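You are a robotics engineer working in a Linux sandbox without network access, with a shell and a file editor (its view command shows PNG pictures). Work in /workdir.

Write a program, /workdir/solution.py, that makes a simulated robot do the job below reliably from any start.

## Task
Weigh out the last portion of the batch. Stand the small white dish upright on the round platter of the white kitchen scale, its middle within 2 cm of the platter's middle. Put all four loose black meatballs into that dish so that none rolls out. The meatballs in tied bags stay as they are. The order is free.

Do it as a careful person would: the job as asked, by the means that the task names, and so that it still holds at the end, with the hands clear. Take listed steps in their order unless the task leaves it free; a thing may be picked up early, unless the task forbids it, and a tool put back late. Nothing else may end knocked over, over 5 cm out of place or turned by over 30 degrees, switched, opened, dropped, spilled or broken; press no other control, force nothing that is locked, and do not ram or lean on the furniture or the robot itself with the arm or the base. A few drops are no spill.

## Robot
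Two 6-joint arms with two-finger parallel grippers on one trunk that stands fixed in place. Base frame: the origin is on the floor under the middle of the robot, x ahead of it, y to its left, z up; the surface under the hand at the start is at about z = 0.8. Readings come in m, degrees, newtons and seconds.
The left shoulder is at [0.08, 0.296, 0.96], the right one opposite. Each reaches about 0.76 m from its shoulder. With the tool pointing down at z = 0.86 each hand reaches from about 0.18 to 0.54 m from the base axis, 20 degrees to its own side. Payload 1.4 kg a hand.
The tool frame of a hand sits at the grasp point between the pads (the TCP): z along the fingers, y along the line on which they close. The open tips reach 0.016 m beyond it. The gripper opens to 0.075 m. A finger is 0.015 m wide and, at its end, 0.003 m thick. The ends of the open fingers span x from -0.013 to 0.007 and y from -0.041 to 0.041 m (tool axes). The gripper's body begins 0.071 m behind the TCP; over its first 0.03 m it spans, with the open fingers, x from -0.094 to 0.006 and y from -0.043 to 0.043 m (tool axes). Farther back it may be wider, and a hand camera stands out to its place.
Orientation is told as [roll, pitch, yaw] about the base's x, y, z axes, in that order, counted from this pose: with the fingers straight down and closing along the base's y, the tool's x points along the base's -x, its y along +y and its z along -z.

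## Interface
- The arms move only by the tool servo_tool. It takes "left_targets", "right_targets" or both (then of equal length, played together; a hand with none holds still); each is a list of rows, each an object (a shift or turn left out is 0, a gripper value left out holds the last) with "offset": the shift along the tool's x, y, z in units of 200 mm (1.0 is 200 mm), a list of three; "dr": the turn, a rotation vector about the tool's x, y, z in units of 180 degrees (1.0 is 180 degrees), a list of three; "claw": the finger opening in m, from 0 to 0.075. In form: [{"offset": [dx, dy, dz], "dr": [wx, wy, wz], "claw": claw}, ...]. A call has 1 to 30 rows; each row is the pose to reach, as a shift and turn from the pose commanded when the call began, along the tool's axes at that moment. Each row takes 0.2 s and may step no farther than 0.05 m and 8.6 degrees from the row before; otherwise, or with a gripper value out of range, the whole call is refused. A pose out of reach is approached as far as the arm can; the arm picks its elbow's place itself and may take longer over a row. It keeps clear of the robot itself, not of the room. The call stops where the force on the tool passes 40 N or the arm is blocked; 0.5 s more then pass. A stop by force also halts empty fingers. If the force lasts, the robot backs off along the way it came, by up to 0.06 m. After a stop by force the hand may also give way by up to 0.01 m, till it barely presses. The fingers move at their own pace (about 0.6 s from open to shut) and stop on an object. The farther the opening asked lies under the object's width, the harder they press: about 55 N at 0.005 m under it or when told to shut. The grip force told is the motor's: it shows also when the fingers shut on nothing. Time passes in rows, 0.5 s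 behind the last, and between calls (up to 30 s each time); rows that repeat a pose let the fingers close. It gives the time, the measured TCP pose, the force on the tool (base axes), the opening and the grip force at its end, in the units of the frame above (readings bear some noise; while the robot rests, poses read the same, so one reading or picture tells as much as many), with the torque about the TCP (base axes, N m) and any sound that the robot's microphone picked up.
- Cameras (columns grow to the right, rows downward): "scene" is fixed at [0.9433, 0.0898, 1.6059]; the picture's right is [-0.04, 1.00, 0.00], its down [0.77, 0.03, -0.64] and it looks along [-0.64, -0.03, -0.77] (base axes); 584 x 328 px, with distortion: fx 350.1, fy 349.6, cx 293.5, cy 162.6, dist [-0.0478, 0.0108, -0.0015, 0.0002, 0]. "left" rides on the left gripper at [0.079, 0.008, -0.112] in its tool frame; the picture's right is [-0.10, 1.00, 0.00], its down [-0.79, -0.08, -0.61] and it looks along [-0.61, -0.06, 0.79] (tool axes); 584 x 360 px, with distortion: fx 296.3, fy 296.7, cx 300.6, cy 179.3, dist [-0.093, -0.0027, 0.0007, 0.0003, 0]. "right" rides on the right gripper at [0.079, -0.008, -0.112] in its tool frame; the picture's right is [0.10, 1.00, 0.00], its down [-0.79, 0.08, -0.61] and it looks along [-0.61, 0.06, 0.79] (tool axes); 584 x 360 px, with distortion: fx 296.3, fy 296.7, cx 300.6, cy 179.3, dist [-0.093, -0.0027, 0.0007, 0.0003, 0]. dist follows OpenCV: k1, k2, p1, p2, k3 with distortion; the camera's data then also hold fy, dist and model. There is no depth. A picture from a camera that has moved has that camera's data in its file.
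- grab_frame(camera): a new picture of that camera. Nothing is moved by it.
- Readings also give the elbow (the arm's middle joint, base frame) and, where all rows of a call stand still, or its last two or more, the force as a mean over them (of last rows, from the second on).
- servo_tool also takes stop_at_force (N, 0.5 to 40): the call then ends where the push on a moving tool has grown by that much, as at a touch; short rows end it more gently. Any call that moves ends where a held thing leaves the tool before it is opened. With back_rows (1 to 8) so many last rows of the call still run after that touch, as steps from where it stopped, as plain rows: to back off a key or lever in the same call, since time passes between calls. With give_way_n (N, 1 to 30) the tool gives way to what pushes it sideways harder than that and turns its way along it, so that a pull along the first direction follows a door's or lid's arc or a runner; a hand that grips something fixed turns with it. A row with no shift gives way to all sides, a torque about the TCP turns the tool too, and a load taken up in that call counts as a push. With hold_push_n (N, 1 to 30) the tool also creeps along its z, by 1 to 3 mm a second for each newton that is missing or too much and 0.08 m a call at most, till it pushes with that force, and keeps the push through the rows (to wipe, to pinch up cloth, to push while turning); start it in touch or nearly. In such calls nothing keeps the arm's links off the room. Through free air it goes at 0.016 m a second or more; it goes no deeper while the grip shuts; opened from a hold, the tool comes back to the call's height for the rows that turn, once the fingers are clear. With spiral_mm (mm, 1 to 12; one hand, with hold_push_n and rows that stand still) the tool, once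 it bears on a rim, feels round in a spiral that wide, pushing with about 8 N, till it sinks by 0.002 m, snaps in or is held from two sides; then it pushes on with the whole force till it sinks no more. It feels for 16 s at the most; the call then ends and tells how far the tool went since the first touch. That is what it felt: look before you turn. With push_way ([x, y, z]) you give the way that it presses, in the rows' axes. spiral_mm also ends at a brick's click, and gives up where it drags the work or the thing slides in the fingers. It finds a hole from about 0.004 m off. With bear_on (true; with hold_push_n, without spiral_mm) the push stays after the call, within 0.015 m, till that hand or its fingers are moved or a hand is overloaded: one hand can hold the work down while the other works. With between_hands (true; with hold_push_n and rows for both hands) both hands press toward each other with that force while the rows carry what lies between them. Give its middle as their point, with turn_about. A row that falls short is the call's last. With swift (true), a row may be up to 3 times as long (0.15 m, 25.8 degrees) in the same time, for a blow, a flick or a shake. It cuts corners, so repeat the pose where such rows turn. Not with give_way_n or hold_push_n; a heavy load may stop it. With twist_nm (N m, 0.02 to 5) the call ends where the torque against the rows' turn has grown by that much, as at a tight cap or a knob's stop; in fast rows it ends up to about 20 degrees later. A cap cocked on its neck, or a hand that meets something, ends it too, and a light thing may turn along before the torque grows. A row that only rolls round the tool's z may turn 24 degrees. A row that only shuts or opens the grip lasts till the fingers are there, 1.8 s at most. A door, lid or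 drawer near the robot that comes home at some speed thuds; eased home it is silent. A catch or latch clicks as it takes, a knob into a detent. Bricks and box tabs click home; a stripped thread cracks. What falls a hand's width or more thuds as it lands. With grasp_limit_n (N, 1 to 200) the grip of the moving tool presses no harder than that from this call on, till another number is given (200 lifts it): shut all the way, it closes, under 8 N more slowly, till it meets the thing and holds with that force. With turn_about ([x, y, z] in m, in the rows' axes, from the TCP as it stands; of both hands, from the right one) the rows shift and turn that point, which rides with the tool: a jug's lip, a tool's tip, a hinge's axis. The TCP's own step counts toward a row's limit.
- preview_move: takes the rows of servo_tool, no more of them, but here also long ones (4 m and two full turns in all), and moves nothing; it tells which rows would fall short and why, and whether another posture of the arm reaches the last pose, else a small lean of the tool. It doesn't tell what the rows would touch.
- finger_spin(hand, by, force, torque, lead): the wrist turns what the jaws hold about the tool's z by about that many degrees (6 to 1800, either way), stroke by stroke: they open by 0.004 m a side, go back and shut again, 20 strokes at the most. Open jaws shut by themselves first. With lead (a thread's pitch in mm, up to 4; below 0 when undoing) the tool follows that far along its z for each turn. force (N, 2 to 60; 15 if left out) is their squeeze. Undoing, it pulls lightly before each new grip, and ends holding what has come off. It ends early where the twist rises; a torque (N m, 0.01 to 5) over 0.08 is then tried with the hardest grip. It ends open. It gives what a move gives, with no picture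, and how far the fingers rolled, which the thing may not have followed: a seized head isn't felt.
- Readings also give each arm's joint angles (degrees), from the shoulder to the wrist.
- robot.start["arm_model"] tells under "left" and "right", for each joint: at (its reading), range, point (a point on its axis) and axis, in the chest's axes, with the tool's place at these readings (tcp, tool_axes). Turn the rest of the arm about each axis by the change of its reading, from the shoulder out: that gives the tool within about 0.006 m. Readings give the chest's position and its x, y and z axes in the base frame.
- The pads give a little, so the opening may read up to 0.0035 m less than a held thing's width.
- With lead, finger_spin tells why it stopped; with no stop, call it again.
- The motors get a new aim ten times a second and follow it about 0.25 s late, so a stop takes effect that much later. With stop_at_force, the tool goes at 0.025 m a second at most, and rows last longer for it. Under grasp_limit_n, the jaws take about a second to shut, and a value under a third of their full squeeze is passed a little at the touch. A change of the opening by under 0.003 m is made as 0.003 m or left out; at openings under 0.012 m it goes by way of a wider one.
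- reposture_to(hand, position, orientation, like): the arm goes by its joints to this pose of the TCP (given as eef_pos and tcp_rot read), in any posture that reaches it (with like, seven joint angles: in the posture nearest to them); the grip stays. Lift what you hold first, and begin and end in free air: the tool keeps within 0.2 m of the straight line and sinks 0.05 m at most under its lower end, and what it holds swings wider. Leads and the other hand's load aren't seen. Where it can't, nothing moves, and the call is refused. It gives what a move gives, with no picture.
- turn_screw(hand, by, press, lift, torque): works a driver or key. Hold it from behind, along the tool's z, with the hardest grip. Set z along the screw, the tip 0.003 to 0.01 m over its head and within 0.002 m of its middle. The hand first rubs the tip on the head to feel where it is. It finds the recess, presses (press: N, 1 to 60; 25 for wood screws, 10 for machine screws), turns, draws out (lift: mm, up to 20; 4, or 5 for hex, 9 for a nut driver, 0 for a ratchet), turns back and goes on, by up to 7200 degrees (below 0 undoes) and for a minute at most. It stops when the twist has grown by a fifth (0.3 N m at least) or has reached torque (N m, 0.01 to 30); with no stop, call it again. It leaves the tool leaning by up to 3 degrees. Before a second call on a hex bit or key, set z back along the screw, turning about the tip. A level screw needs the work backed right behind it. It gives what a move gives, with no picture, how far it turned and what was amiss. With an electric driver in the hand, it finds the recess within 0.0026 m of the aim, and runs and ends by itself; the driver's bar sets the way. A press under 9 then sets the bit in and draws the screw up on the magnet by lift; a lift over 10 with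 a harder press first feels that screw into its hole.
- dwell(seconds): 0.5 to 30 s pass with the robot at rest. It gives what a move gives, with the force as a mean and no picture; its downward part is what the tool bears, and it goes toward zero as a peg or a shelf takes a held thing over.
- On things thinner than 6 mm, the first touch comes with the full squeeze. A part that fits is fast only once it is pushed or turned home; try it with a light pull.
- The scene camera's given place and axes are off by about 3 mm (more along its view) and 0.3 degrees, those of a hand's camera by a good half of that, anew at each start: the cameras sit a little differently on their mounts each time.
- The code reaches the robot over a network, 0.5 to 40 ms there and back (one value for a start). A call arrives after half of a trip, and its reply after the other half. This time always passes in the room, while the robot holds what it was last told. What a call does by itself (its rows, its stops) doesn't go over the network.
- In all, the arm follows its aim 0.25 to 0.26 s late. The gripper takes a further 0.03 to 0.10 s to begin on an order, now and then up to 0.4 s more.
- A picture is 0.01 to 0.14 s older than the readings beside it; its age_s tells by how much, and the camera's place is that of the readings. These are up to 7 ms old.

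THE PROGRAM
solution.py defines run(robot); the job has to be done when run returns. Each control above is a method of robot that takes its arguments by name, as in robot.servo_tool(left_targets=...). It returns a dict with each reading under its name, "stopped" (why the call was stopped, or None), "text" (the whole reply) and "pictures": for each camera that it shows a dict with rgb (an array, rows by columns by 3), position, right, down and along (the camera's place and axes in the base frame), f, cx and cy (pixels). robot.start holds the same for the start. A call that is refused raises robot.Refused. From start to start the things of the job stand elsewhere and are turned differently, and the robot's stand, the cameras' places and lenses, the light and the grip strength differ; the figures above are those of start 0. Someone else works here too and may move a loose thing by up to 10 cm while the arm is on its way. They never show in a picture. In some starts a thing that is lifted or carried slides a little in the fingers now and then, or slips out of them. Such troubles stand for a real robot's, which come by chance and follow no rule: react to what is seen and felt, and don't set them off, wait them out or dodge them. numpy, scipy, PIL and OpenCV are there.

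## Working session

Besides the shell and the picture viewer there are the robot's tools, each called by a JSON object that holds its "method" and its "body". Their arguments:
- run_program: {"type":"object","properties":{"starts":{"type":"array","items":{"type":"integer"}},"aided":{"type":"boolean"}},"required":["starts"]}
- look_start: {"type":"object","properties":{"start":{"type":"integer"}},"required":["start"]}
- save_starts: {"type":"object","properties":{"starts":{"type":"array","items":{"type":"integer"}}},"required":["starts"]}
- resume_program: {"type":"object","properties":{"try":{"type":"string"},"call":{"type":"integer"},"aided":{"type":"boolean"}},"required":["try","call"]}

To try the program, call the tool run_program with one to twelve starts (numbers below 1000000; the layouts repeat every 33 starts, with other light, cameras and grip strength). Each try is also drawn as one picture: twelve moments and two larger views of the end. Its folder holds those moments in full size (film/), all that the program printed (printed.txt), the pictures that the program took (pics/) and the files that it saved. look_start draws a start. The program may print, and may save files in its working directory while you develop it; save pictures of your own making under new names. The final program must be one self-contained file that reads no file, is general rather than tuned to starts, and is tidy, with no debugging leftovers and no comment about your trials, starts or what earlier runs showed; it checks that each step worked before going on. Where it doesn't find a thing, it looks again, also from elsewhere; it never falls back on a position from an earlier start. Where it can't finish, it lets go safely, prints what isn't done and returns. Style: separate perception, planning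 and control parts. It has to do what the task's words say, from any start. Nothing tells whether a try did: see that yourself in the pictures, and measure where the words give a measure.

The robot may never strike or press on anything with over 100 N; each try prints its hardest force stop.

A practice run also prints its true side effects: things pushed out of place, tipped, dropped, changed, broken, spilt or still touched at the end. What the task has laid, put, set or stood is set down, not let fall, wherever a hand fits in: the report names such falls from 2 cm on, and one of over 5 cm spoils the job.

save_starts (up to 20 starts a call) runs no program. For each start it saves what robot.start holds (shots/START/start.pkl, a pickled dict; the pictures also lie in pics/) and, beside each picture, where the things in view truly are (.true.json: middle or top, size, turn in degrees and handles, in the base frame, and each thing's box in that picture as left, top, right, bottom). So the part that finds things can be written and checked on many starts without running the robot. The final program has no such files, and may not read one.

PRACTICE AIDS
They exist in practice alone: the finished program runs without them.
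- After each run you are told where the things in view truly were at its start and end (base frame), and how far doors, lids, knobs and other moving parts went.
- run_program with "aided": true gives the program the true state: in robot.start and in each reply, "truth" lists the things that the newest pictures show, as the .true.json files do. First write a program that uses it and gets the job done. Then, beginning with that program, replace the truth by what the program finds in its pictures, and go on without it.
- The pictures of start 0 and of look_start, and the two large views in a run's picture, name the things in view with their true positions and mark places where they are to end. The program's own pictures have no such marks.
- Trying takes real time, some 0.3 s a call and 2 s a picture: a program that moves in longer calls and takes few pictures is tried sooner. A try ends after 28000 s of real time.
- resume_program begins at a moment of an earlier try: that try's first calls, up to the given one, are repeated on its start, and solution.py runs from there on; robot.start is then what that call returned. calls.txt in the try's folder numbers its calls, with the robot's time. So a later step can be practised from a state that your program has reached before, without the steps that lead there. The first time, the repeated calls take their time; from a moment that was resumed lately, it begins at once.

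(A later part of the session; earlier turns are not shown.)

{"method": "run_program", "body": {"starts": [15,16,17,18,19,20,21,22,23,24], "aided": true}}

```text
start 15: the program ran to its end; ended at 197 s after 123 calls; force stops 0; side effects: none; picture: runs/045_start15/film.png
truly, at the start (base frame, m): dip dish middle [0.322, 0.118, 0.815], turned -98.0 degrees; scale platter middle [0.515, -0.08, 0.834], turned -90.0 degrees; black meatball middle [0.596, 0.17, 0.814], turned -14.0 degrees; black meatball middle [0.625, 0.115, 0.814], turned -173.0 degrees; black meatball middle [0.589, 0.229, 0.814], turned 145.0 degrees; black meatball middle [0.638, 0.226, 0.815], turned -56.0 degrees; light key middle [0.399, -0.136, 0.828], slid to -0.0 (shut 0.0, open 0.001); tare key middle [0.399, -0.114, 0.828], slid to -0.0 (shut 0.0, open 0.001); power key middle [0.399, -0.092, 0.828], slid to -0.0 (shut 0.0, open 0.001); kitchen scale middle [0.48, -0.08, 0.816], turned -90.0 degrees; zip bag of flour middle [0.593, -0.53, 0.828], turned -76.0 degrees; zip bag of flour middle [0.601, -0.536, 0.82], turned -83.0 degrees; tied meatball bag middle [0.712, -0.267, 0.839], turned -90.0 degrees; zip bag of flour middle [0.609, -0.542, 0.812], turned -93.0 degrees; zip bag of flour middle [0.617, -0.546, 0.804], turned -86.0 degrees; pack of plastic bags middle [0.719, -0.413, 0.811], turned -92.0 degrees
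truly, at the end (base frame, m): dip dish middle [0.517, -0.08, 0.853], turned -20.0 degrees; scale platter middle [0.515, -0.08, 0.834], turned -90.0 degrees; black meatball middle [0.511, -0.098, 0.859], turned -117.0 degrees; black meatball middle [0.521, -0.067, 0.858], turned 149.0 degrees; black meatball middle [0.498, -0.076, 0.859], turned 124.0 degrees; black meatball middle [0.536, -0.09, 0.859], turned -76.0 degrees; power key middle [0.399, -0.092, 0.828], slid to -0.0 (shut 0.0, open 0.001); kitchen scale middle [0.48, -0.08, 0.816], turned -90.0 degrees; tare key middle [0.399, -0.114, 0.828], slid to -0.0 (shut 0.0, open 0.001); light key middle [0.399, -0.136, 0.828], slid to -0.0 (shut 0.0, open 0.001); zip bag of flour middle [0.593, -0.53, 0.828], turned -76.0 degrees; zip bag of flour middle [0.601, -0.536, 0.82], turned -83.0 degrees; steel tray middle [0.709, 0.18, 0.824], turned -93.0 degrees; zip bag of flour middle [0.609, -0.542, 0.812], turned -93.0 degrees
truly, parts that move: light key slides from 0 (shut) to 1 (open) mm: -0 at the start, -0 to -0 on the way, -0 at the end; tare key slides from 0 (shut) to 1 (open) mm: -0 at the start, -0 to -0 on the way, -0 at the end; power key slides from 0 (shut) to 1 (open) mm: -0 at the start, -0 to -0 on the way, -0 at the end
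Done: the dish stands on the platter with all the meatballs.

start 16: the program ran to its end; ended at 544 s after 295 calls; force stops 0; side effects: meatball was pushed out of place; picture: runs/045_start16/film.png
truly, at the start (base frame, m): dip dish middle [0.426, 0.128, 0.815], turned -103.0 degrees; scale platter middle [0.465, -0.08, 0.834], turned -90.0 degrees; black meatball middle [0.546, 0.17, 0.814], turned -14.0 degrees; black meatball middle [0.575, 0.115, 0.814], turned -173.0 degrees; black meatball middle [0.539, 0.229, 0.814], turned 145.0 degrees; black meatball middle [0.588, 0.226, 0.815], turned -56.0 degrees; light key middle [0.349, -0.136, 0.828], slid to -0.0 (shut 0.0, open 0.001); tare key middle [0.349, -0.114, 0.828], slid to -0.0 (shut 0.0, open 0.001); power key middle [0.349, -0.092, 0.828], slid to -0.0 (shut 0.0, open 0.001); kitchen scale middle [0.43, -0.08, 0.816], turned -90.0 degrees; tied meatball bag middle [0.662, -0.267, 0.839], turned -90.0 degrees; zip bag of flour middle [0.543, -0.53, 0.828], turned -76.0 degrees; zip bag of flour middle [0.551, -0.536, 0.82], turned -83.0 degrees; zip bag of flour middle [0.559, -0.542, 0.812], turned -93.0 degrees; pack of plastic bags middle [0.669, -0.413, 0.811], turned -92.0 degrees; zip bag of flour middle [0.567, -0.546, 0.804], turned -86.0 degrees
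truly, at the end (base frame, m): dip dish middle [0.465, -0.079, 0.853], turned 168.0 degrees; scale platter middle [0.465, -0.08, 0.834], turned -90.0 degrees; black meatball middle [0.45, -0.088, 0.859], turned 165.0 degrees; black meatball middle [0.474, -0.069, 0.857], turned -176.0 degrees; black meatball middle [0.476, -0.097, 0.859], turned -82.0 degrees; black meatball middle [0.519, 0.053, 0.812], turned -36.0 degrees; power key middle [0.349, -0.092, 0.828], slid to -0.0 (shut 0.0, open 0.001); light key middle [0.349, -0.136, 0.828], slid to -0.0 (shut 0.0, open 0.001); kitchen scale middle [0.43, -0.08, 0.816], turned -90.0 degrees; tare key middle [0.349, -0.114, 0.828], slid to -0.0 (shut 0.0, open 0.001); zip bag of flour middle [0.543, -0.53, 0.828], turned -76.0 degrees; zip bag of flour middle [0.551, -0.536, 0.82], turned -83.0 degrees; steel tray middle [0.659, 0.18, 0.824], turned -93.0 degrees; zip bag of flour middle [0.559, -0.542, 0.812], turned -93.0 degrees; pack of plastic bags middle [0.669, -0.413, 0.811], turned -92.0 degrees
truly, parts that move: light key slides from 0 (shut) to 1 (open) mm: -0 at the start, -0 to -0 on the way, -0 at the end; tare key slides from 0 (shut) to 1 (open) mm: -0 at the start, -0 to -0 on the way, -0 at the end; power key slides from 0 (shut) to 1 (open) mm: -0 at the start, -0 to -0 on the way, -0 at the end
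Setback: stopped in row 10 (left hand): the held thing left the tool; the commanded pose is now the measured one.
Setback: no meatball is in the fingers.
Setback: no meatball is in the fingers.
Setback: the ball is not where it was.
Setback: no meatball is in the fingers.
Setback: no meatball is in the fingers.
Setback: no meatball is in the fingers.
Setback: the ball is not where it was.
Setback: the ball is not where it was.
Setback: the ball is not where it was.
Setback: no room or reach to take a meatball.
Setback: no room or reach to take a meatball.
Setback: something is in the way of the fingers at the ball.
Setback: no room or reach to take a meatball.
Setback: no meatball is in the fingers.
Setback: no room or reach to take a meatball.
Not done: only 4 of the 4 meatballs are seen in the dish.

start 17: the program ran to its end; ended at 209 s after 133 calls; force stops 0; side effects: meatball broken; picture: runs/045_start17/film.png
truly, at the start (base frame, m): dip dish middle [0.39, 0.253, 0.815], turned -49.0 degrees; scale platter middle [0.465, -0.08, 0.834], turned -90.0 degrees; black meatball middle [0.546, 0.17, 0.814], turned -14.0 degrees; black meatball middle [0.575, 0.115, 0.814], turned -173.0 degrees; black meatball middle [0.539, 0.229, 0.814], turned 145.0 degrees; black meatball middle [0.588, 0.226, 0.815], turned -56.0 degrees; light key middle [0.349, -0.136, 0.828], slid to -0.0 (shut 0.0, open 0.001); tare key middle [0.349, -0.114, 0.828], slid to -0.0 (shut 0.0, open 0.001); power key middle [0.349, -0.092, 0.828], slid to -0.0 (shut 0.0, open 0.001); kitchen scale middle [0.43, -0.08, 0.816], turned -90.0 degrees; tied meatball bag middle [0.662, -0.267, 0.839], turned -90.0 degrees; zip bag of flour middle [0.543, -0.53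, 0.828], turned -76.0 degrees; zip bag of flour middle [0.551, -0.536, 0.82], turned -83.0 degrees; zip bag of flour middle [0.559, -0.542, 0.812], turned -93.0 degrees; pack of plastic bags middle [0.669, -0.413, 0.811], turned -92.0 degrees; zip bag of flour middle [0.567, -0.546, 0.804], turned -86.0 degrees
truly, at the end (base frame, m): dip dish middle [0.464, -0.085, 0.853], turned -151.0 degrees; scale platter middle [0.465, -0.08, 0.834], turned -90.0 degrees; black meatball middle [0.483, -0.089, 0.859], turned -16.0 degrees; black meatball middle [0.465, -0.107, 0.859], turned -177.0 degrees; black meatball middle [0.457, -0.067, 0.856], turned 47.0 degrees; black meatball middle [0.444, -0.089, 0.86], turned 175.0 degrees; power key middle [0.349, -0.092, 0.828], slid to -0.0 (shut 0.0, open 0.001); kitchen scale middle [0.43, -0.08, 0.816], turned -90.0 degrees; light key middle [0.349, -0.136, 0.828], slid to -0.0 (shut 0.0, open 0.001); tare key middle [0.349, -0.114, 0.828], slid to -0.0 (shut 0.0, open 0.001); zip bag of flour middle [0.543, -0.53, 0.828], turned -76.0 degrees; zip bag of flour middle [0.551, -0.536, 0.82], turned -83.0 degrees; steel tray middle [0.659, 0.18, 0.824], turned -93.0 degrees; zip bag of flour middle [0.559, -0.542, 0.812], turned -93.0 degrees; zip bag of flour middle [0.567, -0.546, 0.804], turned -86.0 degrees; pack of plastic bags middle [0.669, -0.413, 0.811], turned -92.0 degrees
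truly, parts that move: light key slides from 0 (shut) to 1 (open) mm: -0 at the start, -0 to -0 on the way, -0 at the end; tare key slides from 0 (shut) to 1 (open) mm: -0 at the start, -0 to -0 on the way, -0 at the end; power key slides from 0 (shut) to 1 (open) mm: -0 at the start, -0 to -0 on the way, -0 at the end
Setback: a pose is out of reach.
Done: the dish stands on the platter with all the meatballs.

start 18: the program ran to its end; ended at 465 s after 247 calls; force stops 0; side effects: meatball was dropped, not set down; picture: runs/045_start18/film.png
truly, at the start (base frame, m): dip dish middle [0.354, 0.196, 0.815], turned -33.0 degrees; scale platter middle [0.515, -0.08, 0.834], turned -90.0 degrees; black meatball middle [0.596, 0.17, 0.814], turned -14.0 degrees; black meatball middle [0.625, 0.115, 0.814], turned -173.0 degrees; black meatball middle [0.589, 0.229, 0.814], turned 145.0 degrees; black meatball middle [0.638, 0.226, 0.815], turned -56.0 degrees; light key middle [0.399, -0.136, 0.828], slid to -0.0 (shut 0.0, open 0.001); tare key middle [0.399, -0.114, 0.828], slid to -0.0 (shut 0.0, open 0.001); power key middle [0.399, -0.092, 0.828], slid to -0.0 (shut 0.0, open 0.001); kitchen scale middle [0.48, -0.08, 0.816], turned -90.0 degrees; zip bag of flour middle [0.593, -0.53, 0.828], turned -76.0 degrees; zip bag of flour middle [0.601, -0.536, 0.82], turned -83.0 degrees; tied meatball bag middle [0.712, -0.267, 0.839], turned -90.0 degrees; zip bag of flour middle [0.609, -0.542, 0.812], turned -93.0 degrees; zip bag of flour middle [0.617, -0.546, 0.804], turned -86.0 degrees; pack of plastic bags middle [0.719, -0.413, 0.811], turned -92.0 degrees
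truly, at the end (base frame, m): dip dish middle [0.517, -0.087, 0.853], turned -150.0 degrees; scale platter middle [0.515, -0.08, 0.834], turned -90.0 degrees; black meatball middle [0.51, -0.094, 0.86], turned 33.0 degrees; black meatball middle [0.401, 0.172, 0.811], turned -21.0 degrees; black meatball middle [0.522, -0.065, 0.859], turned 59.0 degrees; black meatball middle [0.537, -0.096, 0.859], turned -74.0 degrees; power key middle [0.399, -0.092, 0.828], slid to -0.0 (shut 0.0, open 0.001); kitchen scale middle [0.48, -0.08, 0.816], turned -90.0 degrees; tare key middle [0.399, -0.114, 0.828], slid to -0.0 (shut 0.0, open 0.001); light key middle [0.399, -0.136, 0.828], slid to -0.0 (shut 0.0, open 0.001); zip bag of flour middle [0.593, -0.53, 0.828], turned -76.0 degrees; steel tray middle [0.709, 0.18, 0.824], turned -93.0 degrees; zip bag of flour middle [0.601, -0.536, 0.82], turned -83.0 degrees; zip bag of flour middle [0.609, -0.542, 0.812], turned -93.0 degrees; zip bag of flour middle [0.617, -0.546, 0.804], turned -86.0 degrees
truly, parts that move: light key slides from 0 (shut) to 1 (open) mm: -0 at the start, -0 to -0 on the way, -0 at the end; tare key slides from 0 (shut) to 1 (open) mm: -0 at the start, -0 to -0 on the way, -0 at the end; power key slides from 0 (shut) to 1 (open) mm: -0 at the start, -0 to -0 on the way, -0 at the end
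Setback: stopped in row 1 (left hand): the held thing left the tool; the commanded pose is now the measured one.
Setback: no meatball is in the fingers.
Setback: no meatball is in the fingers.
Setback: no meatball is in the fingers.
Setback: no meatball is in the fingers.
Setback: no meatball is in the fingers.
Setback: no room or reach to take a meatball.
Setback: no room or reach to take a meatball.
Setback: no room or reach to take a meatball.
Setback: no room or reach to take a meatball.
Setback: no room or reach to take a meatball.
Setback: no meatball is in the fingers.
Setback: no room or reach to take a meatball.
Setback: no room or reach to take a meatball.
Setback: no room or reach to take a meatball.
Setback: no room or reach to take a meatball.
Not done: only 3 of the 4 meatballs are seen in the dish.

start 19: the program ran to its end; ended at 204 s after 124 calls; force stops 0; side effects: none; picture: runs/045_start19/film.png
truly, at the start (base frame, m): dip dish middle [0.33, 0.088, 0.815], turned -37.0 degrees; scale platter middle [0.515, -0.08, 0.834], turned -90.0 degrees; black meatball middle [0.596, 0.17, 0.814], turned -14.0 degrees; black meatball middle [0.625, 0.115, 0.814], turned -173.0 degrees; black meatball middle [0.589, 0.229, 0.814], turned 145.0 degrees; black meatball middle [0.638, 0.226, 0.815], turned -56.0 degrees; power key middle [0.399, -0.092, 0.828], slid to -0.0 (shut 0.0, open 0.001); tare key middle [0.399, -0.114, 0.828], slid to -0.0 (shut 0.0, open 0.001); light key middle [0.399, -0.136, 0.828], slid to -0.0 (shut 0.0, open 0.001); kitchen scale middle [0.48, -0.08, 0.816], turned -90.0 degrees; steel tray middle [0.709, 0.18, 0.825], turned -93.0 degrees
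truly, at the end (base frame, m): dip dish middle [0.519, -0.081, 0.853], turned 49.0 degrees; scale platter middle [0.515, -0.08, 0.834], turned -90.0 degrees; black meatball middle [0.518, -0.063, 0.859], turned -93.0 degrees; black meatball middle [0.535, -0.083, 0.857], turned -159.0 degrees; black meatball middle [0.499, -0.079, 0.859], turned -166.0 degrees; black meatball middle [0.513, -0.101, 0.859], turned -140.0 degrees; power key middle [0.399, -0.092, 0.828], slid to -0.0 (shut 0.0, open 0.001); kitchen scale middle [0.48, -0.08, 0.816], turned -90.0 degrees; tare key middle [0.399, -0.114, 0.828], slid to -0.0 (shut 0.0, open 0.001); light key middle [0.399, -0.136, 0.828], slid to -0.0 (shut 0.0, open 0.001); zip bag of flour middle [0.593, -0.53, 0.828], turned -76.0 degrees; steel tray middle [0.709, 0.18, 0.824], turned -93.0 degrees; zip bag of flour middle [0.601, -0.536, 0.82], turned -83.0 degrees; zip bag of flour middle [0.609, -0.542, 0.812], turned -93.0 degrees; zip bag of flour middle [0.617, -0.546, 0.804], turned -86.0 degrees
truly, parts that move: power key slides from 0 (shut) to 1 (open) mm: -0 at the start, -0 to -0 on the way, -0 at the end; tare key slides from 0 (shut) to 1 (open) mm: -0 at the start, -0 to -0 on the way, -0 at the end; light key slides from 0 (shut) to 1 (open) mm: -0 at the start, -0 to -0 on the way, -0 at the end
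Done: the dish stands on the platter with all the meatballs.

start 20: the program ran to its end; ended at 210 s after 123 calls; force stops 0; side effects: none; picture: runs/045_start20/film.png
truly, at the start (base frame, m): dip dish middle [0.432, 0.148, 0.815], turned 145.0 degrees; scale platter middle [0.515, -0.08, 0.834], turned -90.0 degrees; black meatball middle [0.596, 0.17, 0.814], turned -14.0 degrees; black meatball middle [0.625, 0.115, 0.814], turned -173.0 degrees; black meatball middle [0.589, 0.229, 0.814], turned 145.0 degrees; black meatball middle [0.638, 0.226, 0.815], turned -56.0 degrees; light key middle [0.399, -0.136, 0.828], slid to -0.0 (shut 0.0, open 0.001); tare key middle [0.399, -0.114, 0.828], slid to -0.0 (shut 0.0, open 0.001); power key middle [0.399, -0.092, 0.828], slid to -0.0 (shut 0.0, open 0.001); kitchen scale middle [0.48, -0.08, 0.816], turned -90.0 degrees; zip bag of flour middle [0.593, -0.53, 0.828], turned -76.0 degrees; zip bag of flour middle [0.601, -0.536, 0.82], turned -83.0 degrees; tied meatball bag middle [0.712, -0.267, 0.839], turned -90.0 degrees; zip bag of flour middle [0.609, -0.542, 0.812], turned -93.0 degrees; zip bag of flour middle [0.617, -0.546, 0.804], turned -86.0 degrees; pack of plastic bags middle [0.719, -0.413, 0.811], turned -92.0 degrees
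truly, at the end (base frame, m): dip dish middle [0.519, -0.086, 0.853], turned 32.0 degrees; scale platter middle [0.515, -0.08, 0.834], turned -90.0 degrees; black meatball middle [0.503, -0.081, 0.859], turned -26.0 degrees; black meatball middle [0.536, -0.073, 0.86], turned 163.0 degrees; black meatball middle [0.513, -0.104, 0.86], turned 58.0 degrees; black meatball middle [0.537, -0.098, 0.859], turned -77.0 degrees; power key middle [0.399, -0.092, 0.828], slid to -0.0 (shut 0.0, open 0.001); kitchen scale middle [0.48, -0.08, 0.816], turned -90.0 degrees; tare key middle [0.399, -0.114, 0.828], slid to -0.0 (shut 0.0, open 0.001); light key middle [0.399, -0.136, 0.828], slid to -0.0 (shut 0.0, open 0.001); zip bag of flour middle [0.593, -0.53, 0.828], turned -76.0 degrees; zip bag of flour middle [0.601, -0.536, 0.82], turned -83.0 degrees; steel tray middle [0.709, 0.18, 0.824], turned -93.0 degrees; zip bag of flour middle [0.609, -0.542, 0.812], turned -93.0 degrees; zip bag of flour middle [0.617, -0.546, 0.804], turned -86.0 degrees
truly, parts that move: light key slides from 0 (shut) to 1 (open) mm: -0 at the start, -0 to -0 on the way, -0 at the end; tare key slides from 0 (shut) to 1 (open) mm: -0 at the start, -0 to -0 on the way, -0 at the end; power key slides from 0 (shut) to 1 (open) mm: -0 at the start, -0 to -0 on the way, -0 at the end
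Done: the dish stands on the platter with all the meatballs.

start 21: the program ran to its end; ended at 194 s after 120 calls; force stops 0; side effects: none; picture: runs/045_start21/film.png
truly, at the start (base frame, m): dip dish middle [0.41, 0.15, 0.815], turned 68.0 degrees; scale platter middle [0.465, -0.08, 0.834], turned -90.0 degrees; black meatball middle [0.546, 0.17, 0.814], turned -14.0 degrees; black meatball middle [0.575, 0.115, 0.814], turned -173.0 degrees; black meatball middle [0.539, 0.229, 0.814], turned 145.0 degrees; black meatball middle [0.588, 0.226, 0.815], turned -56.0 degrees; power key middle [0.349, -0.092, 0.828], slid to -0.0 (shut 0.0, open 0.001); tare key middle [0.349, -0.114, 0.828], slid to -0.0 (shut 0.0, open 0.001); light key middle [0.349, -0.136, 0.828], slid to -0.0 (shut 0.0, open 0.001); kitchen scale middle [0.43, -0.08, 0.816], turned -90.0 degrees; steel tray middle [0.659, 0.18, 0.825], turned -93.0 degrees
truly, at the end (base frame, m): dip dish middle [0.464, -0.085, 0.853], turned -9.0 degrees; scale platter middle [0.465, -0.08, 0.834], turned -90.0 degrees; black meatball middle [0.453, -0.103, 0.859], turned -116.0 degrees; black meatball middle [0.45, -0.077, 0.859], turned -149.0 degrees; black meatball middle [0.477, -0.073, 0.859], turned 159.0 degrees; black meatball middle [0.478, -0.099, 0.859], turned -65.0 degrees; power key middle [0.349, -0.092, 0.828], slid to -0.0 (shut 0.0, open 0.001); kitchen scale middle [0.43, -0.08, 0.816], turned -90.0 degrees; tare key middle [0.349, -0.114, 0.828], slid to -0.0 (shut 0.0, open 0.001); light key middle [0.349, -0.136, 0.828], slid to -0.0 (shut 0.0, open 0.001); zip bag of flour middle [0.543, -0.53, 0.828], turned -76.0 degrees; zip bag of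 flour middle [0.551, -0.536, 0.82], turned -83.0 degrees; steel tray middle [0.659, 0.18, 0.824], turned -93.0 degrees; zip bag of flour middle [0.559, -0.542, 0.812], turned -93.0 degrees; zip bag of flour middle [0.567, -0.546, 0.804], turned -86.0 degrees; pack of plastic bags middle [0.669, -0.413, 0.811], turned -92.0 degrees
truly, parts that move: power key slides from 0 (shut) to 1 (open) mm: -0 at the start, -0 to -0 on the way, -0 at the end; tare key slides from 0 (shut) to 1 (open) mm: -0 at the start, -0 to -0 on the way, -0 at the end; light key slides from 0 (shut) to 1 (open) mm: -0 at the start, -0 to -0 on the way, -0 at the end
Done: the dish stands on the platter with all the meatballs.

start 22: the program ran to its end; ended at 195 s after 122 calls; force stops 0; side effects: none; picture: runs/045_start22/film.png
truly, at the start (base frame, m): dip dish middle [0.351, 0.189, 0.815], turned 18.0 degrees; scale platter middle [0.465, -0.08, 0.834], turned -90.0 degrees; black meatball middle [0.546, 0.17, 0.814], turned -14.0 degrees; black meatball middle [0.575, 0.115, 0.814], turned -173.0 degrees; black meatball middle [0.539, 0.229, 0.814], turned 145.0 degrees; black meatball middle [0.588, 0.226, 0.815], turned -56.0 degrees; light key middle [0.349, -0.136, 0.828], slid to -0.0 (shut 0.0, open 0.001); tare key middle [0.349, -0.114, 0.828], slid to -0.0 (shut 0.0, open 0.001); power key middle [0.349, -0.092, 0.828], slid to -0.0 (shut 0.0, open 0.001); kitchen scale middle [0.43, -0.08, 0.816], turned -90.0 degrees; tied meatball bag middle [0.662, -0.267, 0.839], turned -90.0 degrees; zip bag of flour middle [0.543, -0.53, 0.828], turned -76.0 degrees; zip bag of flour middle [0.551, -0.536, 0.82], turned -83.0 degrees; zip bag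 of flour middle [0.559, -0.542, 0.812], turned -93.0 degrees; pack of plastic bags middle [0.669, -0.413, 0.811], turned -92.0 degrees; zip bag of flour middle [0.567, -0.546, 0.804], turned -86.0 degrees
truly, at the end (base frame, m): dip dish middle [0.465, -0.083, 0.853], turned -72.0 degrees; scale platter middle [0.465, -0.08, 0.834], turned -90.0 degrees; black meatball middle [0.485, -0.082, 0.859], turned -6.0 degrees; black meatball middle [0.467, -0.063, 0.859], turned -177.0 degrees; black meatball middle [0.47, -0.102, 0.86], turned 81.0 degrees; black meatball middle [0.448, -0.092, 0.857], turned -123.0 degrees; power key middle [0.349, -0.092, 0.828], slid to -0.0 (shut 0.0, open 0.001); kitchen scale middle [0.43, -0.08, 0.816], turned -90.0 degrees; light key middle [0.349, -0.136, 0.828], slid to -0.0 (shut 0.0, open 0.001); tare key middle [0.349, -0.114, 0.828], slid to -0.0 (shut 0.0, open 0.001); zip bag of flour middle [0.543, -0.53, 0.828], turned -76.0 degrees; steel tray middle [0.659, 0.18, 0.824], turned -93.0 degrees; zip bag of flour middle [0.551, -0.536, 0.82], turned -83.0 degrees; zip bag of flour middle [0.559, -0.542, 0.812], turned -93.0 degrees; zip bag of flour middle [0.567, -0.546, 0.804], turned -86.0 degrees; pack of plastic bags middle [0.669, -0.413, 0.811], turned -92.0 degrees
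truly, parts that move: light key slides from 0 (shut) to 1 (open) mm: -0 at the start, -0 to -0 on the way, -0 at the end; tare key slides from 0 (shut) to 1 (open) mm: -0 at the start, -0 to -0 on the way, -0 at the end; power key slides from 0 (shut) to 1 (open) mm: -0 at the start, -0 to -0 on the way, -0 at the end
Done: the dish stands on the platter with all the meatballs.

start 23: the program ran to its end; ended at 512 s after 267 calls; force stops 0; side effects: meatball broken; picture: runs/045_start23/film.png
truly, at the start (base frame, m): dip dish middle [0.334, 0.161, 0.815], turned 60.0 degrees; scale platter middle [0.465, -0.08, 0.834], turned -90.0 degrees; black meatball middle [0.546, 0.17, 0.814], turned -14.0 degrees; black meatball middle [0.575, 0.115, 0.814], turned -173.0 degrees; black meatball middle [0.539, 0.229, 0.814], turned 145.0 degrees; black meatball middle [0.588, 0.226, 0.815], turned -56.0 degrees; light key middle [0.349, -0.136, 0.828], slid to -0.0 (shut 0.0, open 0.001); tare key middle [0.349, -0.114, 0.828], slid to -0.0 (shut 0.0, open 0.001); power key middle [0.349, -0.092, 0.828], slid to -0.0 (shut 0.0, open 0.001); kitchen scale middle [0.43, -0.08, 0.816], turned -90.0 degrees; tied meatball bag middle [0.662, -0.267, 0.839], turned -90.0 degrees; zip bag of flour middle [0.543, -0.53, 0.828], turned -76.0 degrees; zip bag of flour middle [0.551, -0.536, 0.82], turned -83.0 degrees; zip bag of flour middle [0.559, -0.542, 0.812], turned -93.0 degrees; pack of plastic bags middle [0.669, -0.413, 0.811], turned -92.0 degrees; zip bag of flour middle [0.567, -0.546, 0.804], turned -86.0 degrees
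truly, at the end (base frame, m): dip dish middle [0.47, -0.083, 0.853], turned 107.0 degrees; scale platter middle [0.465, -0.08, 0.834], turned -90.0 degrees; black meatball middle [0.486, -0.096, 0.859], turned -20.0 degrees; black meatball middle [0.459, -0.099, 0.857], turned -169.0 degrees; black meatball middle [0.455, -0.073, 0.859], turned 109.0 degrees; black meatball middle [0.487, -0.07, 0.857], turned -177.0 degrees; power key middle [0.349, -0.092, 0.828], slid to -0.0 (shut 0.0, open 0.001); kitchen scale middle [0.43, -0.08, 0.816], turned -90.0 degrees; light key middle [0.349, -0.136, 0.828], slid to -0.0 (shut 0.0, open 0.001); tare key middle [0.349, -0.114, 0.828], slid to -0.0 (shut 0.0, open 0.001); zip bag of flour middle [0.543, -0.53, 0.828], turned -76.0 degrees; zip bag of flour middle [0.551, -0.536, 0.82], turned -83.0 degrees; zip bag of flour middle [0.559, -0.542, 0.812], turned -93.0 degrees; steel tray middle [0.659, 0.18, 0.824], turned -93.0 degrees; zip bag of flour middle [0.567, -0.546, 0.804], turned -86.0 degrees; pack of plastic bags middle [0.669, -0.413, 0.811], turned -92.0 degrees
truly, parts that move: light key slides from 0 (shut) to 1 (open) mm: -0 at the start, -0 to -0 on the way, -0 at the end; tare key slides from 0 (shut) to 1 (open) mm: -0 at the start, -0 to -0 on the way, -0 at the end; power key slides from 0 (shut) to 1 (open) mm: -0 at the start, -0 to -0 on the way, -0 at the end
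Setback: a pose is out of reach.
Setback: stopped in row 16 (left hand): the held thing left the tool; the commanded pose is now the measured one.
Setback: no meatball is in the fingers.
Setback: the ball is not where it was.
Setback: no room or reach to take a meatball.
Setback: no room or reach to take a meatball.
Setback: no meatball is in the fingers.
Setback: no meatball is in the fingers.
Setback: no meatball is in the fingers.
Setback: no room or reach to take a meatball.
Setback: no room or reach to take a meatball.
Setback: no room or reach to take a meatball.
Setback: no room or reach to take a meatball.
Setback: no room or reach to take a meatball.
Setback: no room or reach to take a meatball.
Setback: no room or reach to take a meatball.
Not done: only 4 of the 4 meatballs are seen in the dish.

start 24: the program ran to its end; ended at 538 s after 287 calls; force stops 0; side effects: none; picture: runs/045_start24/film.png
truly, at the start (base frame, m): dip dish middle [0.353, 0.19, 0.815], turned 47.0 degrees; scale platter middle [0.465, -0.08, 0.834], turned -90.0 degrees; black meatball middle [0.546, 0.17, 0.814], turned -14.0 degrees; black meatball middle [0.575, 0.115, 0.814], turned -173.0 degrees; black meatball middle [0.539, 0.229, 0.814], turned 145.0 degrees; black meatball middle [0.588, 0.226, 0.815], turned -56.0 degrees; light key middle [0.349, -0.136, 0.828], slid to -0.0 (shut 0.0, open 0.001); tare key middle [0.349, -0.114, 0.828], slid to -0.0 (shut 0.0, open 0.001); power key middle [0.349, -0.092, 0.828], slid to -0.0 (shut 0.0, open 0.001); kitchen scale middle [0.43, -0.08, 0.816], turned -90.0 degrees; tied meatball bag middle [0.662, -0.267, 0.839], turned -90.0 degrees; zip bag of flour middle [0.543, -0.53, 0.828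], turned -76.0 degrees; zip bag of flour middle [0.551, -0.536, 0.82], turned -83.0 degrees; zip bag of flour middle [0.559, -0.542, 0.812], turned -93.0 degrees; pack of plastic bags middle [0.669, -0.413, 0.811], turned -92.0 degrees; zip bag of flour middle [0.567, -0.546, 0.804], turned -86.0 degrees
truly, at the end (base frame, m): dip dish middle [0.466, -0.083, 0.853], turned -43.0 degrees; scale platter middle [0.465, -0.08, 0.834], turned -90.0 degrees; black meatball middle [0.452, -0.098, 0.859], turned -135.0 degrees; black meatball middle [0.455, -0.066, 0.857], turned -136.0 degrees; black meatball middle [0.485, -0.073, 0.859], turned 163.0 degrees; black meatball middle [0.479, -0.097, 0.859], turned -88.0 degrees; power key middle [0.349, -0.092, 0.828], slid to -0.0 (shut 0.0, open 0.001); kitchen scale middle [0.43, -0.08, 0.816], turned -90.0 degrees; light key middle [0.349, -0.136, 0.828], slid to -0.0 (shut 0.0, open 0.001); tare key middle [0.349, -0.114, 0.828], slid to -0.0 (shut 0.0, open 0.001); zip bag of flour middle [0.543, -0.53, 0.828], turned -76.0 degrees; zip bag of flour middle [0.551, -0.536, 0.82], turned -83.0 degrees; steel tray middle [0.659, 0.18, 0.824], turned -93.0 degrees; zip bag of flour middle [0.559, -0.542, 0.812], turned -93.0 degrees; zip bag of flour middle [0.567, -0.546, 0.804], turned -86.0 degrees; pack of plastic bags middle [0.669, -0.413, 0.811], turned -92.0 degrees
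truly, parts that move: light key slides from 0 (shut) to 1 (open) mm: -0 at the start, -0 to -0 on the way, -0 at the end; tare key slides from 0 (shut) to 1 (open) mm: -0 at the start, -0 to -0 on the way, -0 at the end; power key slides from 0 (shut) to 1 (open) mm: -0 at the start, -0 to -0 on the way, -0 at the end
Setback: stopped in row 16 (left hand): the held thing left the tool; the commanded pose is now the measured one.
Setback: no meatball is in the fingers.
Setback: no meatball is in the fingers.
Setback: no room or reach to take a meatball.
Setback: no meatball is in the fingers.
Setback: no meatball is in the fingers.
Setback: no room or reach to take a meatball.
Setback: the ball is not where it was.
Setback: the ball is not where it was.
Setback: the ball is not where it was.
Setback: no room or reach to take a meatball.
Setback: no meatball is in the fingers.
Setback: no meatball is in the fingers.
Setback: no meatball is in the fingers.
Setback: no room or reach to take a meatball.
Setback: no room or reach to take a meatball.
Not done: only 4 of the 4 meatballs are seen in the dish.
```

```bash
cd /workdir/runs; for s in 15 16 17 18 19 20 21 22 23 24; do echo "== $s: $(grep -E 'settled' 045_start$s/dbg.txt | awk '{printf "%s/%s  ", $3*1000, $5}' | cut -c1-150)"; grep -E "SETBACK" 045_start$s/dbg.txt | head -2 | cut -c1-220; done
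```

```text
== 15: 3.6/31.1  23.4/1.2  24.4/0.7  28.7/0.9  19.5/4.0  
== 16: 4/32.2  28.1/1.0  23.4/1.2  24.8/1.2  23.8/1.1  0/12.7  0/0.2  0/40.6  0/16.0  0/0.0  0/36.3  
 135.5 SETBACK stopped in row 10 (left hand): the held thing left the tool; the commanded pose is now the measured one < move_ball serve_ball hover travel follow send
 218.5 SETBACK no meatball is in the fingers < move_ball take_ball check_ball_in_hand
== 17: 3.6/33.5  23.9/0.9  26.4/1.5  17.8/18.1  21.6/3.3  
  51.4 SETBACK a pose is out of reach < move_ball take_ball reach_for land slide line joints_at
== 18: 3.7/27.5  21.6/3.9  23.3/2.6  20.8/5.2  0/10.2  0/39.9  0/0.0  0/0.1  0/5.9  0/41.9  
 132.8 SETBACK stopped in row 1 (left hand): the held thing left the tool; the commanded pose is now the measured one < move_ball take_ball shut send
 210.2 SETBACK no meatball is in the fingers < move_ball take_ball check_ball_in_hand
== 19: 3.7/30.4  25.7/3.0  22.6/2.0  21.7/3.4  24.2/0.1  
== 20: 3.8/30.8  23.9/1.0  23.2/2.2  26.2/2.8  23.1/1.1  
== 21: 3.9/27.8  23.4/2.0  22.5/3.0  27/1.3  23.1/1.4  
== 22: 3.5/29.7  24.2/0.6  23.8/0.4  27.7/1.0  21.5/3.8  
== 23: 4.2/31.1  18.4/10.3  24/1.3  27.6/0.8  22.8/1.0  23.8/1.0  0/39.2  0/39.5  0/0.1  0/0.0  
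  67.8 SETBACK a pose is out of reach < move_ball serve_ball land slide line joints_at
 149.0 SETBACK stopped in row 16 (left hand): the held thing left the tool; the commanded pose is now the measured one < move_ball serve_ball hover travel follow send
== 24: 3.3/30.7  20.7/4.6  23.3/1.6  27.8/0.6  23.3/1.2  0/0.1  0/29.9  0/33.8  0/0.0  0/35.0  0/0.0  0/18.4  
 140.5 SETBACK stopped in row 16 (left hand): the held thing left the tool; the commanded pose is now the measured one < move_ball serve_ball hover travel follow send
 229.2 SETBACK no meatball is in the fingers < move_ball take_ball check_ball_in_hand
```

```bash
cd /workdir/runs; for s in 16 18 23 24; do echo "=== $s"; n=$(grep -n "left the tool" 045_start$s/dbg.txt | head -1 | cut -d: -f1); sed -n "$((n-9)),$((n+22))p" 045_start$s/dbg.txt | cut -c1-190 | grep -v "^ *[0-9.]* *move" ; done
```

```text
=== 16
 130.7   LANDED [-0.4 -0.1 -2.7] ang 0.5 F [10.6, -2.9, 0.0]
 132.6   claw 0.000 -> 0.0248 grip 1.2
 133.8   settled 0.0248 grip 1.2
 135.5 == serve_ball call 87
 135.5   spot [-18.6  -7.5  32.9] held [-2.3  0.   8.1]
 135.5   plan serve_ball at [467.  -82.2 838.4] off [-23.5  -7.5  39.8] tilt 22 lean -12 open 33 room 4.7 q [ 44.  54.  50.  57. 100.  61.]
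 135.5 SETBACK stopped in row 10 (left hand): the held thing left the tool; the commanded pose is now the measured one < move_ball serve_ball hover travel follow send
 135.5 == recover call 87
 143.0   claw 0.020 -> 0.0201 grip 0.0
 144.2 == survey call 89
 148.9   claw 0.075 -> 0.0749 grip 0.0
 148.9 LOOK #22 scene arm [-0. -0. -0.] 0.0deg d[-1.8, 1.9, 0.1] d0.97 s0.80 t0.72 
 148.9 LOOK #23 left arm [0.6 0.  1.5] 0.2deg  f0.90 / s0.85 t0.90 
 148.9   balls tray [[539, 227, 815]]
 148.9   in dish [[12, -18], [16, 6]]
 148.9 == take_ball call 93
 148.9   plan take_ball at [538.9 226.8 814.5] off [-2.9  0.4  8.7] tilt 6 lean 0 open 44 room 6.9 q [ 8. 61. 47. 66. 89. -0.]
 152.2   claw 0.044 -> 0.0419 grip 0.1
 155.2 LOOK #24 left arm [-0.  -0.1 -0.4] 0.2deg b[-1.5, 0.3, -0.1] b1.00 t0.78 
 155.2   plan take_ball at [537.4 227.1 814.4] off [-2.9 -0.1  8.7] tilt 6 lean 0 open 44 room 5.9 q [ 8. 61. 48. 66. 90.  9.]
 160.5 LOOK #25 left arm [0.3 0.7 0.1] 0.2deg b[-0.1, -0.1, -0.1] b1.00 t0.78 
 164.5   LANDED [-0.  -0.6 -2.7] ang 0.4 F [-9.8, 3.1, -0.6]
=== 18
 123.9 LOOK #20 left arm [ 0.9 -2.4  1.5] 0.6deg b[1.2, 0.5, 0.0] b0.84 s0.84 t0.50 
 123.9   plan take_ball at [621.6 114.5 814.5] off [-2.   5.6  8. ] tilt 36 lean 6 open 38 room 5.5 q [ 14.  66.  40.  50.  63. -61.]
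 129.8 LOOK #21 left arm [ 0.7 -0.2 -1.7] 0.5deg b[-0.2, -0.1, 0.1] b0.78 s0.37 t0.56 / b0.78 t0.59 MISSED {'scale'}
 132.8   LANDED [0.4 0.1 1.8] ang 0.8 F [-14.2, 3.8, 0.3]
 132.8 SETBACK stopped in row 1 (left hand): the held thing left the tool; the commanded pose is now the measured one < move_ball take_ball shut send
 132.8 == recover call 82
 137.3 == survey call 83
 141.9 TEXT None ['heard: thud']
 141.9   claw 0.075 -> 0.0747 grip 0.0
 141.9 LOOK #22 scene arm [0.  0.1 0. ] 0.0deg d[-0.5, 1.3, 0.0] d0.72 s0.75 t0.86 
 141.9 LOOK #23 left arm [-1.8  2.1  1.1] 0.5deg d[0.8, -1.5, 0.1] f0.50 / d0.88 s0.81 t0.81 
 141.9   balls tray [[585, 230, 814]]
 141.9   in dish [[-8, -6], [20, -6]]
 141.9 == take_ball call 87
 141.9   plan take_ball at [584.5 230.  814.5] off [-2.4  1.4  9.6] tilt 16 lean -6 open 38 room 6.8 q [ 7. 61. 47. 54. 85. -1.]
 147.9   claw 0.038 -> 0.0377 grip 0.0
 150.8 LOOK #24 left arm [-0.1  0.5  1.6] 0.5deg b[-0.1, -0.1, -0.0] b1.00 t0.76 
 150.8   plan take_ball at [584.4 229.9 814.5] off [-2.4  1.4  9.6] tilt 16 lean -6 open 38 room 6.8 q [ 7. 61. 47. 55. 86. -0.]
 155.9 LOOK #25 left arm [-0.2  1.7 -1.2] 0.3deg b[-0.1, 0.0, -0.0] b1.00 t0.79 
 158.6   LANDED [ 0.4 -1.1  0.6] ang 0.7 F [-2.6, 0.6, 0.1]
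=== 23
 143.7   LANDED [-1.  -0.1 -1.4] ang 1.1 F [-0.9, 1.8, 0.5]
 145.4   claw 0.000 -> 0.0276 grip 0.3
 146.7   settled 0.0276 grip 0.8
 149.0 == serve_ball call 92
 149.0   spot [-12.2 -15.8  33.1] held [-4.5  0.   6.2]
 149.0   plan serve_ball at [470.1 -83.7 838.3] off [ -9.3 -10.   37.1] tilt 30 lean 24 open 36 room 5.0 q [ 44.  49.  62.  47.  74. -92.]
 149.0 SETBACK stopped in row 16 (left hand): the held thing left the tool; the commanded pose is now the measured one < move_ball serve_ball hover travel follow send
 149.0 == recover call 92
 161.4   claw 0.020 -> 0.0200 grip 0.0
 162.3 == survey call 94
 167.4   claw 0.075 -> 0.0744 grip 0.1
 167.4 LOOK #22 scene arm [ 0. -0. -0.] 0.0deg d[-0.2, 1.8, 0.0] d0.87 s0.76 t0.72 
 167.4 LOOK #23 left arm [-2.8 -1.   0. ] 0.6deg d[2.1, -1.4, 0.1] d0.78 s0.69 t0.76 
 167.4   balls tray [[598, 237, 815], [539, 228, 815]]
 167.4   in dish [[-12, -14], [12, -12]]
 167.4 == take_ball call 98
 167.4   plan take_ball at [597.9 236.7 814.5] off [-4.7  0.6  7.9] tilt 18 lean 0 open 44 room 7.2 q [ 7. 67. 36. 61. 91. -2.]
 171.1   claw 0.044 -> 0.0436 grip 0.1
 174.0 LOOK #24 left arm [ 1.9 -0.7  2.5] 0.3deg b[-1.0, 2.6, -0.2] b1.00 t0.71 
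 174.0   plan take_ball at [596.9 239.2 814.3] off [-4.6 -1.1  7.9] tilt 18 lean 0 open 44 room 7.0 q [ 7. 66. 39. 60. 97. 17.]
 177.9 LOOK #25 left arm [-0.2  0.3 -0.6] 0.6deg b[-0.1, -0.3, -0.6] b1.00 t0.66 
 180.6   LANDED [-0.6 -0.1 -1. ] ang 0.5 F [-6.6, 0.4, 0.4]
=== 24
 135.7   LANDED [ 0.8 -1.   1.1] ang 0.5 F [-0.1, 0.6, 0.8]
 137.4   claw 0.000 -> 0.0278 grip 0.8
 138.6   settled 0.0278 grip 0.6
 140.5 == serve_ball call 88
 140.5   spot [-12.1  16.1  32.8] held [-1.3 -0.   8.3]
 140.5   plan serve_ball at [469.3 -86.5 838.8] off [-14.5  20.   39.8] tilt 24 lean 0 open 36 room 4.1 q [ 42.  54.  49.  55.  84. -16.]
 140.5 SETBACK stopped in row 16 (left hand): the held thing left the tool; the commanded pose is now the measured one < move_ball serve_ball hover travel follow send
 140.5 == recover call 88
 150.3   claw 0.020 -> 0.0200 grip 0.1
 151.2 == survey call 90
 155.7   claw 0.075 -> 0.0747 grip 0.2
 155.7 LOOK #22 scene arm [-0.1  0.  -0. ] 0.0deg d[-2.2, 2.2, 0.0] d0.70 s0.77 t0.87 
 155.7 LOOK #23 left arm [-2.2 -0.2 -0.3] 0.4deg d[1.4, -1.5, 0.1] f0.62 / d0.87 s0.72 t0.78 
 155.7   balls tray [[542, 227, 814]]
 155.7   in dish [[18, -6], [-10, -12], [-4, 14]]
 155.7 == take_ball call 94
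 155.7   plan take_ball at [542.1 227.2 814.5] off [-3.4 -0.1  8.6] tilt 9 lean 0 open 44 room 7.0 q [ 8. 57. 54. 60. 92.  8.]
 159.0   claw 0.044 -> 0.0418 grip 0.1
 162.5 LOOK #24 left arm [1.2 0.9 1.4] 0.5deg b[-1.0, -0.3, -0.1] b0.96 t0.78 
 162.5   plan take_ball at [541.1 227.  814.4] off [-3.4 -0.1  8.6] tilt 9 lean 0 open 44 room 6.1 q [ 9. 57. 55. 60. 92.  8.]
 167.2 LOOK #25 left arm [ 0.9 -0.4  1.3] 0.2deg b[-0.1, -0.0, -0.0] b1.00 t0.76 
 170.7   LANDED [-1.8 -0.4 -0.9] ang 0.9 F [-1.9, 0.0, 0.7]
```

```bash
cd /workdir/dev; ls; cat t_grip.py; echo ----; cat t_grip2.py; echo ----; cat mini.py; echo ----; cat g1.py; ls ../runs/04[0-4]_*
```

```text
an10.py
an4.py
an5.py
an6.py
an7.py
an8.py
an9.py
ba.pkl
ba.py
build.sh
cam.py
common.py
debug_tail.py
e1.py
e2.py
e3.py
e4.py
e5.py
e6.py
e7.py
errfit.py
g1.py
kin.py
mini.py
mot.py
plot.py
prep.pkl
prep.py
show.py
src
src_bak_045
src_v1
src_v2
t_balls.py
t_box.py
t_box2.py
t_dish.py
t_disp.py
t_final.py
t_grip.py
t_grip2.py
t_hist.py
t_inn.py
t_plan.py
t_poll.py
t_refit.py
t_search.py
t_serve.py
t_tilt.py
t_tour.py
v1.py
x_axes.py
x_grip.py
import glob,pickle,sys,numpy as np
R={}
for f in sorted(glob.glob(f'/workdir/runs/{sys.argv[1]}*/grips.pkl')):
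    for mode,g in pickle.load(open(f,'rb')): R.setdefault(mode,[]).append((f.split('/')[-2],g))
for mode in sorted(R):
    print(mode)
    for name,g in R[mode]:
        print(' ',name[4:],len(g),' '.join('%.1f/%.1f%s%s'%(x[0],(x[1]+x[6])/2,'!'*x[2],'>%.1f'%x[5] if abs(x[5]-x[0])>.25 else '') for x in g))
----
import glob,pickle,sys,numpy as np
N=[];ALL=[]
for f in sorted(glob.glob(f'/workdir/runs/{sys.argv[1]}*/grips.pkl')):
    for mode,g in pickle.load(open(f,'rb')):
        w=np.array([x[5]+1.45*max(x[6],.3)**.65 for x in g]); n=[len(x[4]) for x in g]; N+=n; ALL+=g
        print(f.split('/')[-2][4:],len(g),'w %.1f..%.1f'%(np.median(w[:3]),np.median(w[-3:])),'tries',np.bincount(n)[1:],'F end %.1f %.1f %.1f'%tuple(np.percentile([x[6] for x in g],[0,50,100])),'moved',[(round(x[0],1),x[1],round(x[5],1),x[6]) for x in g if abs(x[0]-x[5])>1])
        for i in range(1,len(g)):
            if w[i]<np.median(w[max(i-3,0):i])-1.6: print('     drop at',i,[' '.join('%.1f/%.1f(%.1f)'%(t[0],t[1],t[3]) for t in x[4])+' > %.1f/%.1f'%x[5:] for x in g[i-1:i+1]])
print(len(N),np.bincount(N))
for k in range(3):
    F=np.array([x[4][k][1] for x in ALL if len(x[4])>k]); print('attempt',k,len(F),'light %.2f ok %.2f high %.2f'%((F<1.2).mean(),((F>=1.2)&(F<=4)).mean(),(F>4).mean()))
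----
import numpy as np
from scipy.spatial.transform import Rotation as Ro
def tool(r): return Ro.from_euler('xyz', r['left_tcp_rot'], degrees=True).as_matrix() @ np.diag([-1., 1, -1])
def shift(robot, r, d, step=0.008):
    d = np.array(d, float); n = int(np.linalg.norm(d) / step) + 1; v = d @ tool(r) / 0.2
    return robot.servo_tool(left_targets=[{'offset': (v * min(i + 1, n) / n).tolist()} for i in range(n + 1)])
def claw(robot, c): return robot.servo_tool(left_targets=[{'claw': c}] * 2)
def goto(robot, r, p, step=0.006):
    for k in range(2): r = shift(robot, r, np.array(p) / 1000 - r['left_eef_pos'], step)
    return r
def balls(robot):
    T = robot.grab_frame(camera='scene')['truth']; D = [t for t in T if t['name'] == 'dip dish'][0]
    c, s = np.cos(np.radians(D['yaw'])), np.sin(np.radians(D['yaw'])); out = 'dish %s %+.0f ' % (D['centre'][:2], D['yaw'])
    for b in sorted([t for t in T if t['name'] == 'black meatball'], key=lambda t: t['size']):
        d = np.subtract(b['centre'], D['centre']) * 1e3; l = (c * d[0] + s * d[1], -s * d[0] + c * d[1])
        out += '(%+3.0f %+3.0f %+2.0f r%4.1f t%2d y%+4.0f)' % (l[0], l[1], d[2], np.hypot(*l), b['tilt'], (b['yaw'] - D['yaw'] + 180) % 360 - 180)
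    print(out)
----
import numpy as np, sys, time, pickle
def poll(robot, n):
    out = []
    for i in range(n):
        r = robot.grab_frame(camera='left'); p = r['pictures']['left']
        out.append((p['rgb'][170:250].mean(2).astype(np.uint8), p.get('age_s')))
    return out
def run(robot):
    D = []
    for k, (limit, claw) in enumerate(((1, 0.0), (7, 0.05))):
        robot.servo_tool(left_targets=[{'claw': 0.075}] * 2, grasp_limit_n=200)
        r = robot.servo_tool(left_targets=[{'claw': claw, 'offset': [0, 0, 0.02 * (-1) ** k]}], grasp_limit_n=limit)
        pics = poll(robot, 45)
        r2 = robot.dwell(seconds=0.5)
        D.append((limit, r['time'], r['left_opening'], pics, r2['time'], r2['left_opening']))
    pickle.dump(D, open('d.pkl', 'wb'))
../runs/040_start5:
calls.txt
film
film.png
pics
printed.txt
solution.py

../runs/041_start0:
calls.txt
d.pkl
film
film.png
pics
printed.txt
solution.py

../runs/042_start1:
calls.txt
dbg.txt
film
film.png
grips.pkl
pics
pics.pkl
printed.txt
solution.py

../runs/042_start14:
calls.txt
dbg.txt
film
film.png
grips.pkl
pics
pics.pkl
printed.txt
solution.py

../runs/042_start5:
calls.txt
dbg.txt
film
film.png
grips.pkl
pics
pics.pkl
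printed.txt
solution.py

../runs/042_start6:
calls.txt
dbg.txt
film
film.png
grips.pkl
pics
pics.pkl
printed.txt
solution.py

../runs/043_start0:
calls.txt
d.pkl
film
film.png
pics
printed.txt
solution.py

../runs/044_start14:
calls.txt
dbg.txt
film
film.png
grips.pkl
pics
pics.pkl
printed.txt
solution.py

../runs/044_start15:
calls.txt
dbg.txt
film
film.png
grips.pkl
pics
pics.pkl
printed.txt
solution.py

../runs/044_start16:
calls.txt
dbg.txt
film
film.png
grips.pkl
pics
pics.pkl
printed.txt
solution.py

../runs/044_start17:
calls.txt
dbg.txt
film
film.png
grips.pkl
pics
pics.pkl
printed.txt
solution.py

../runs/044_start5:
calls.txt
dbg.txt
film
film.png
grips.pkl
pics
pics.pkl
printed.txt
solution.py
```

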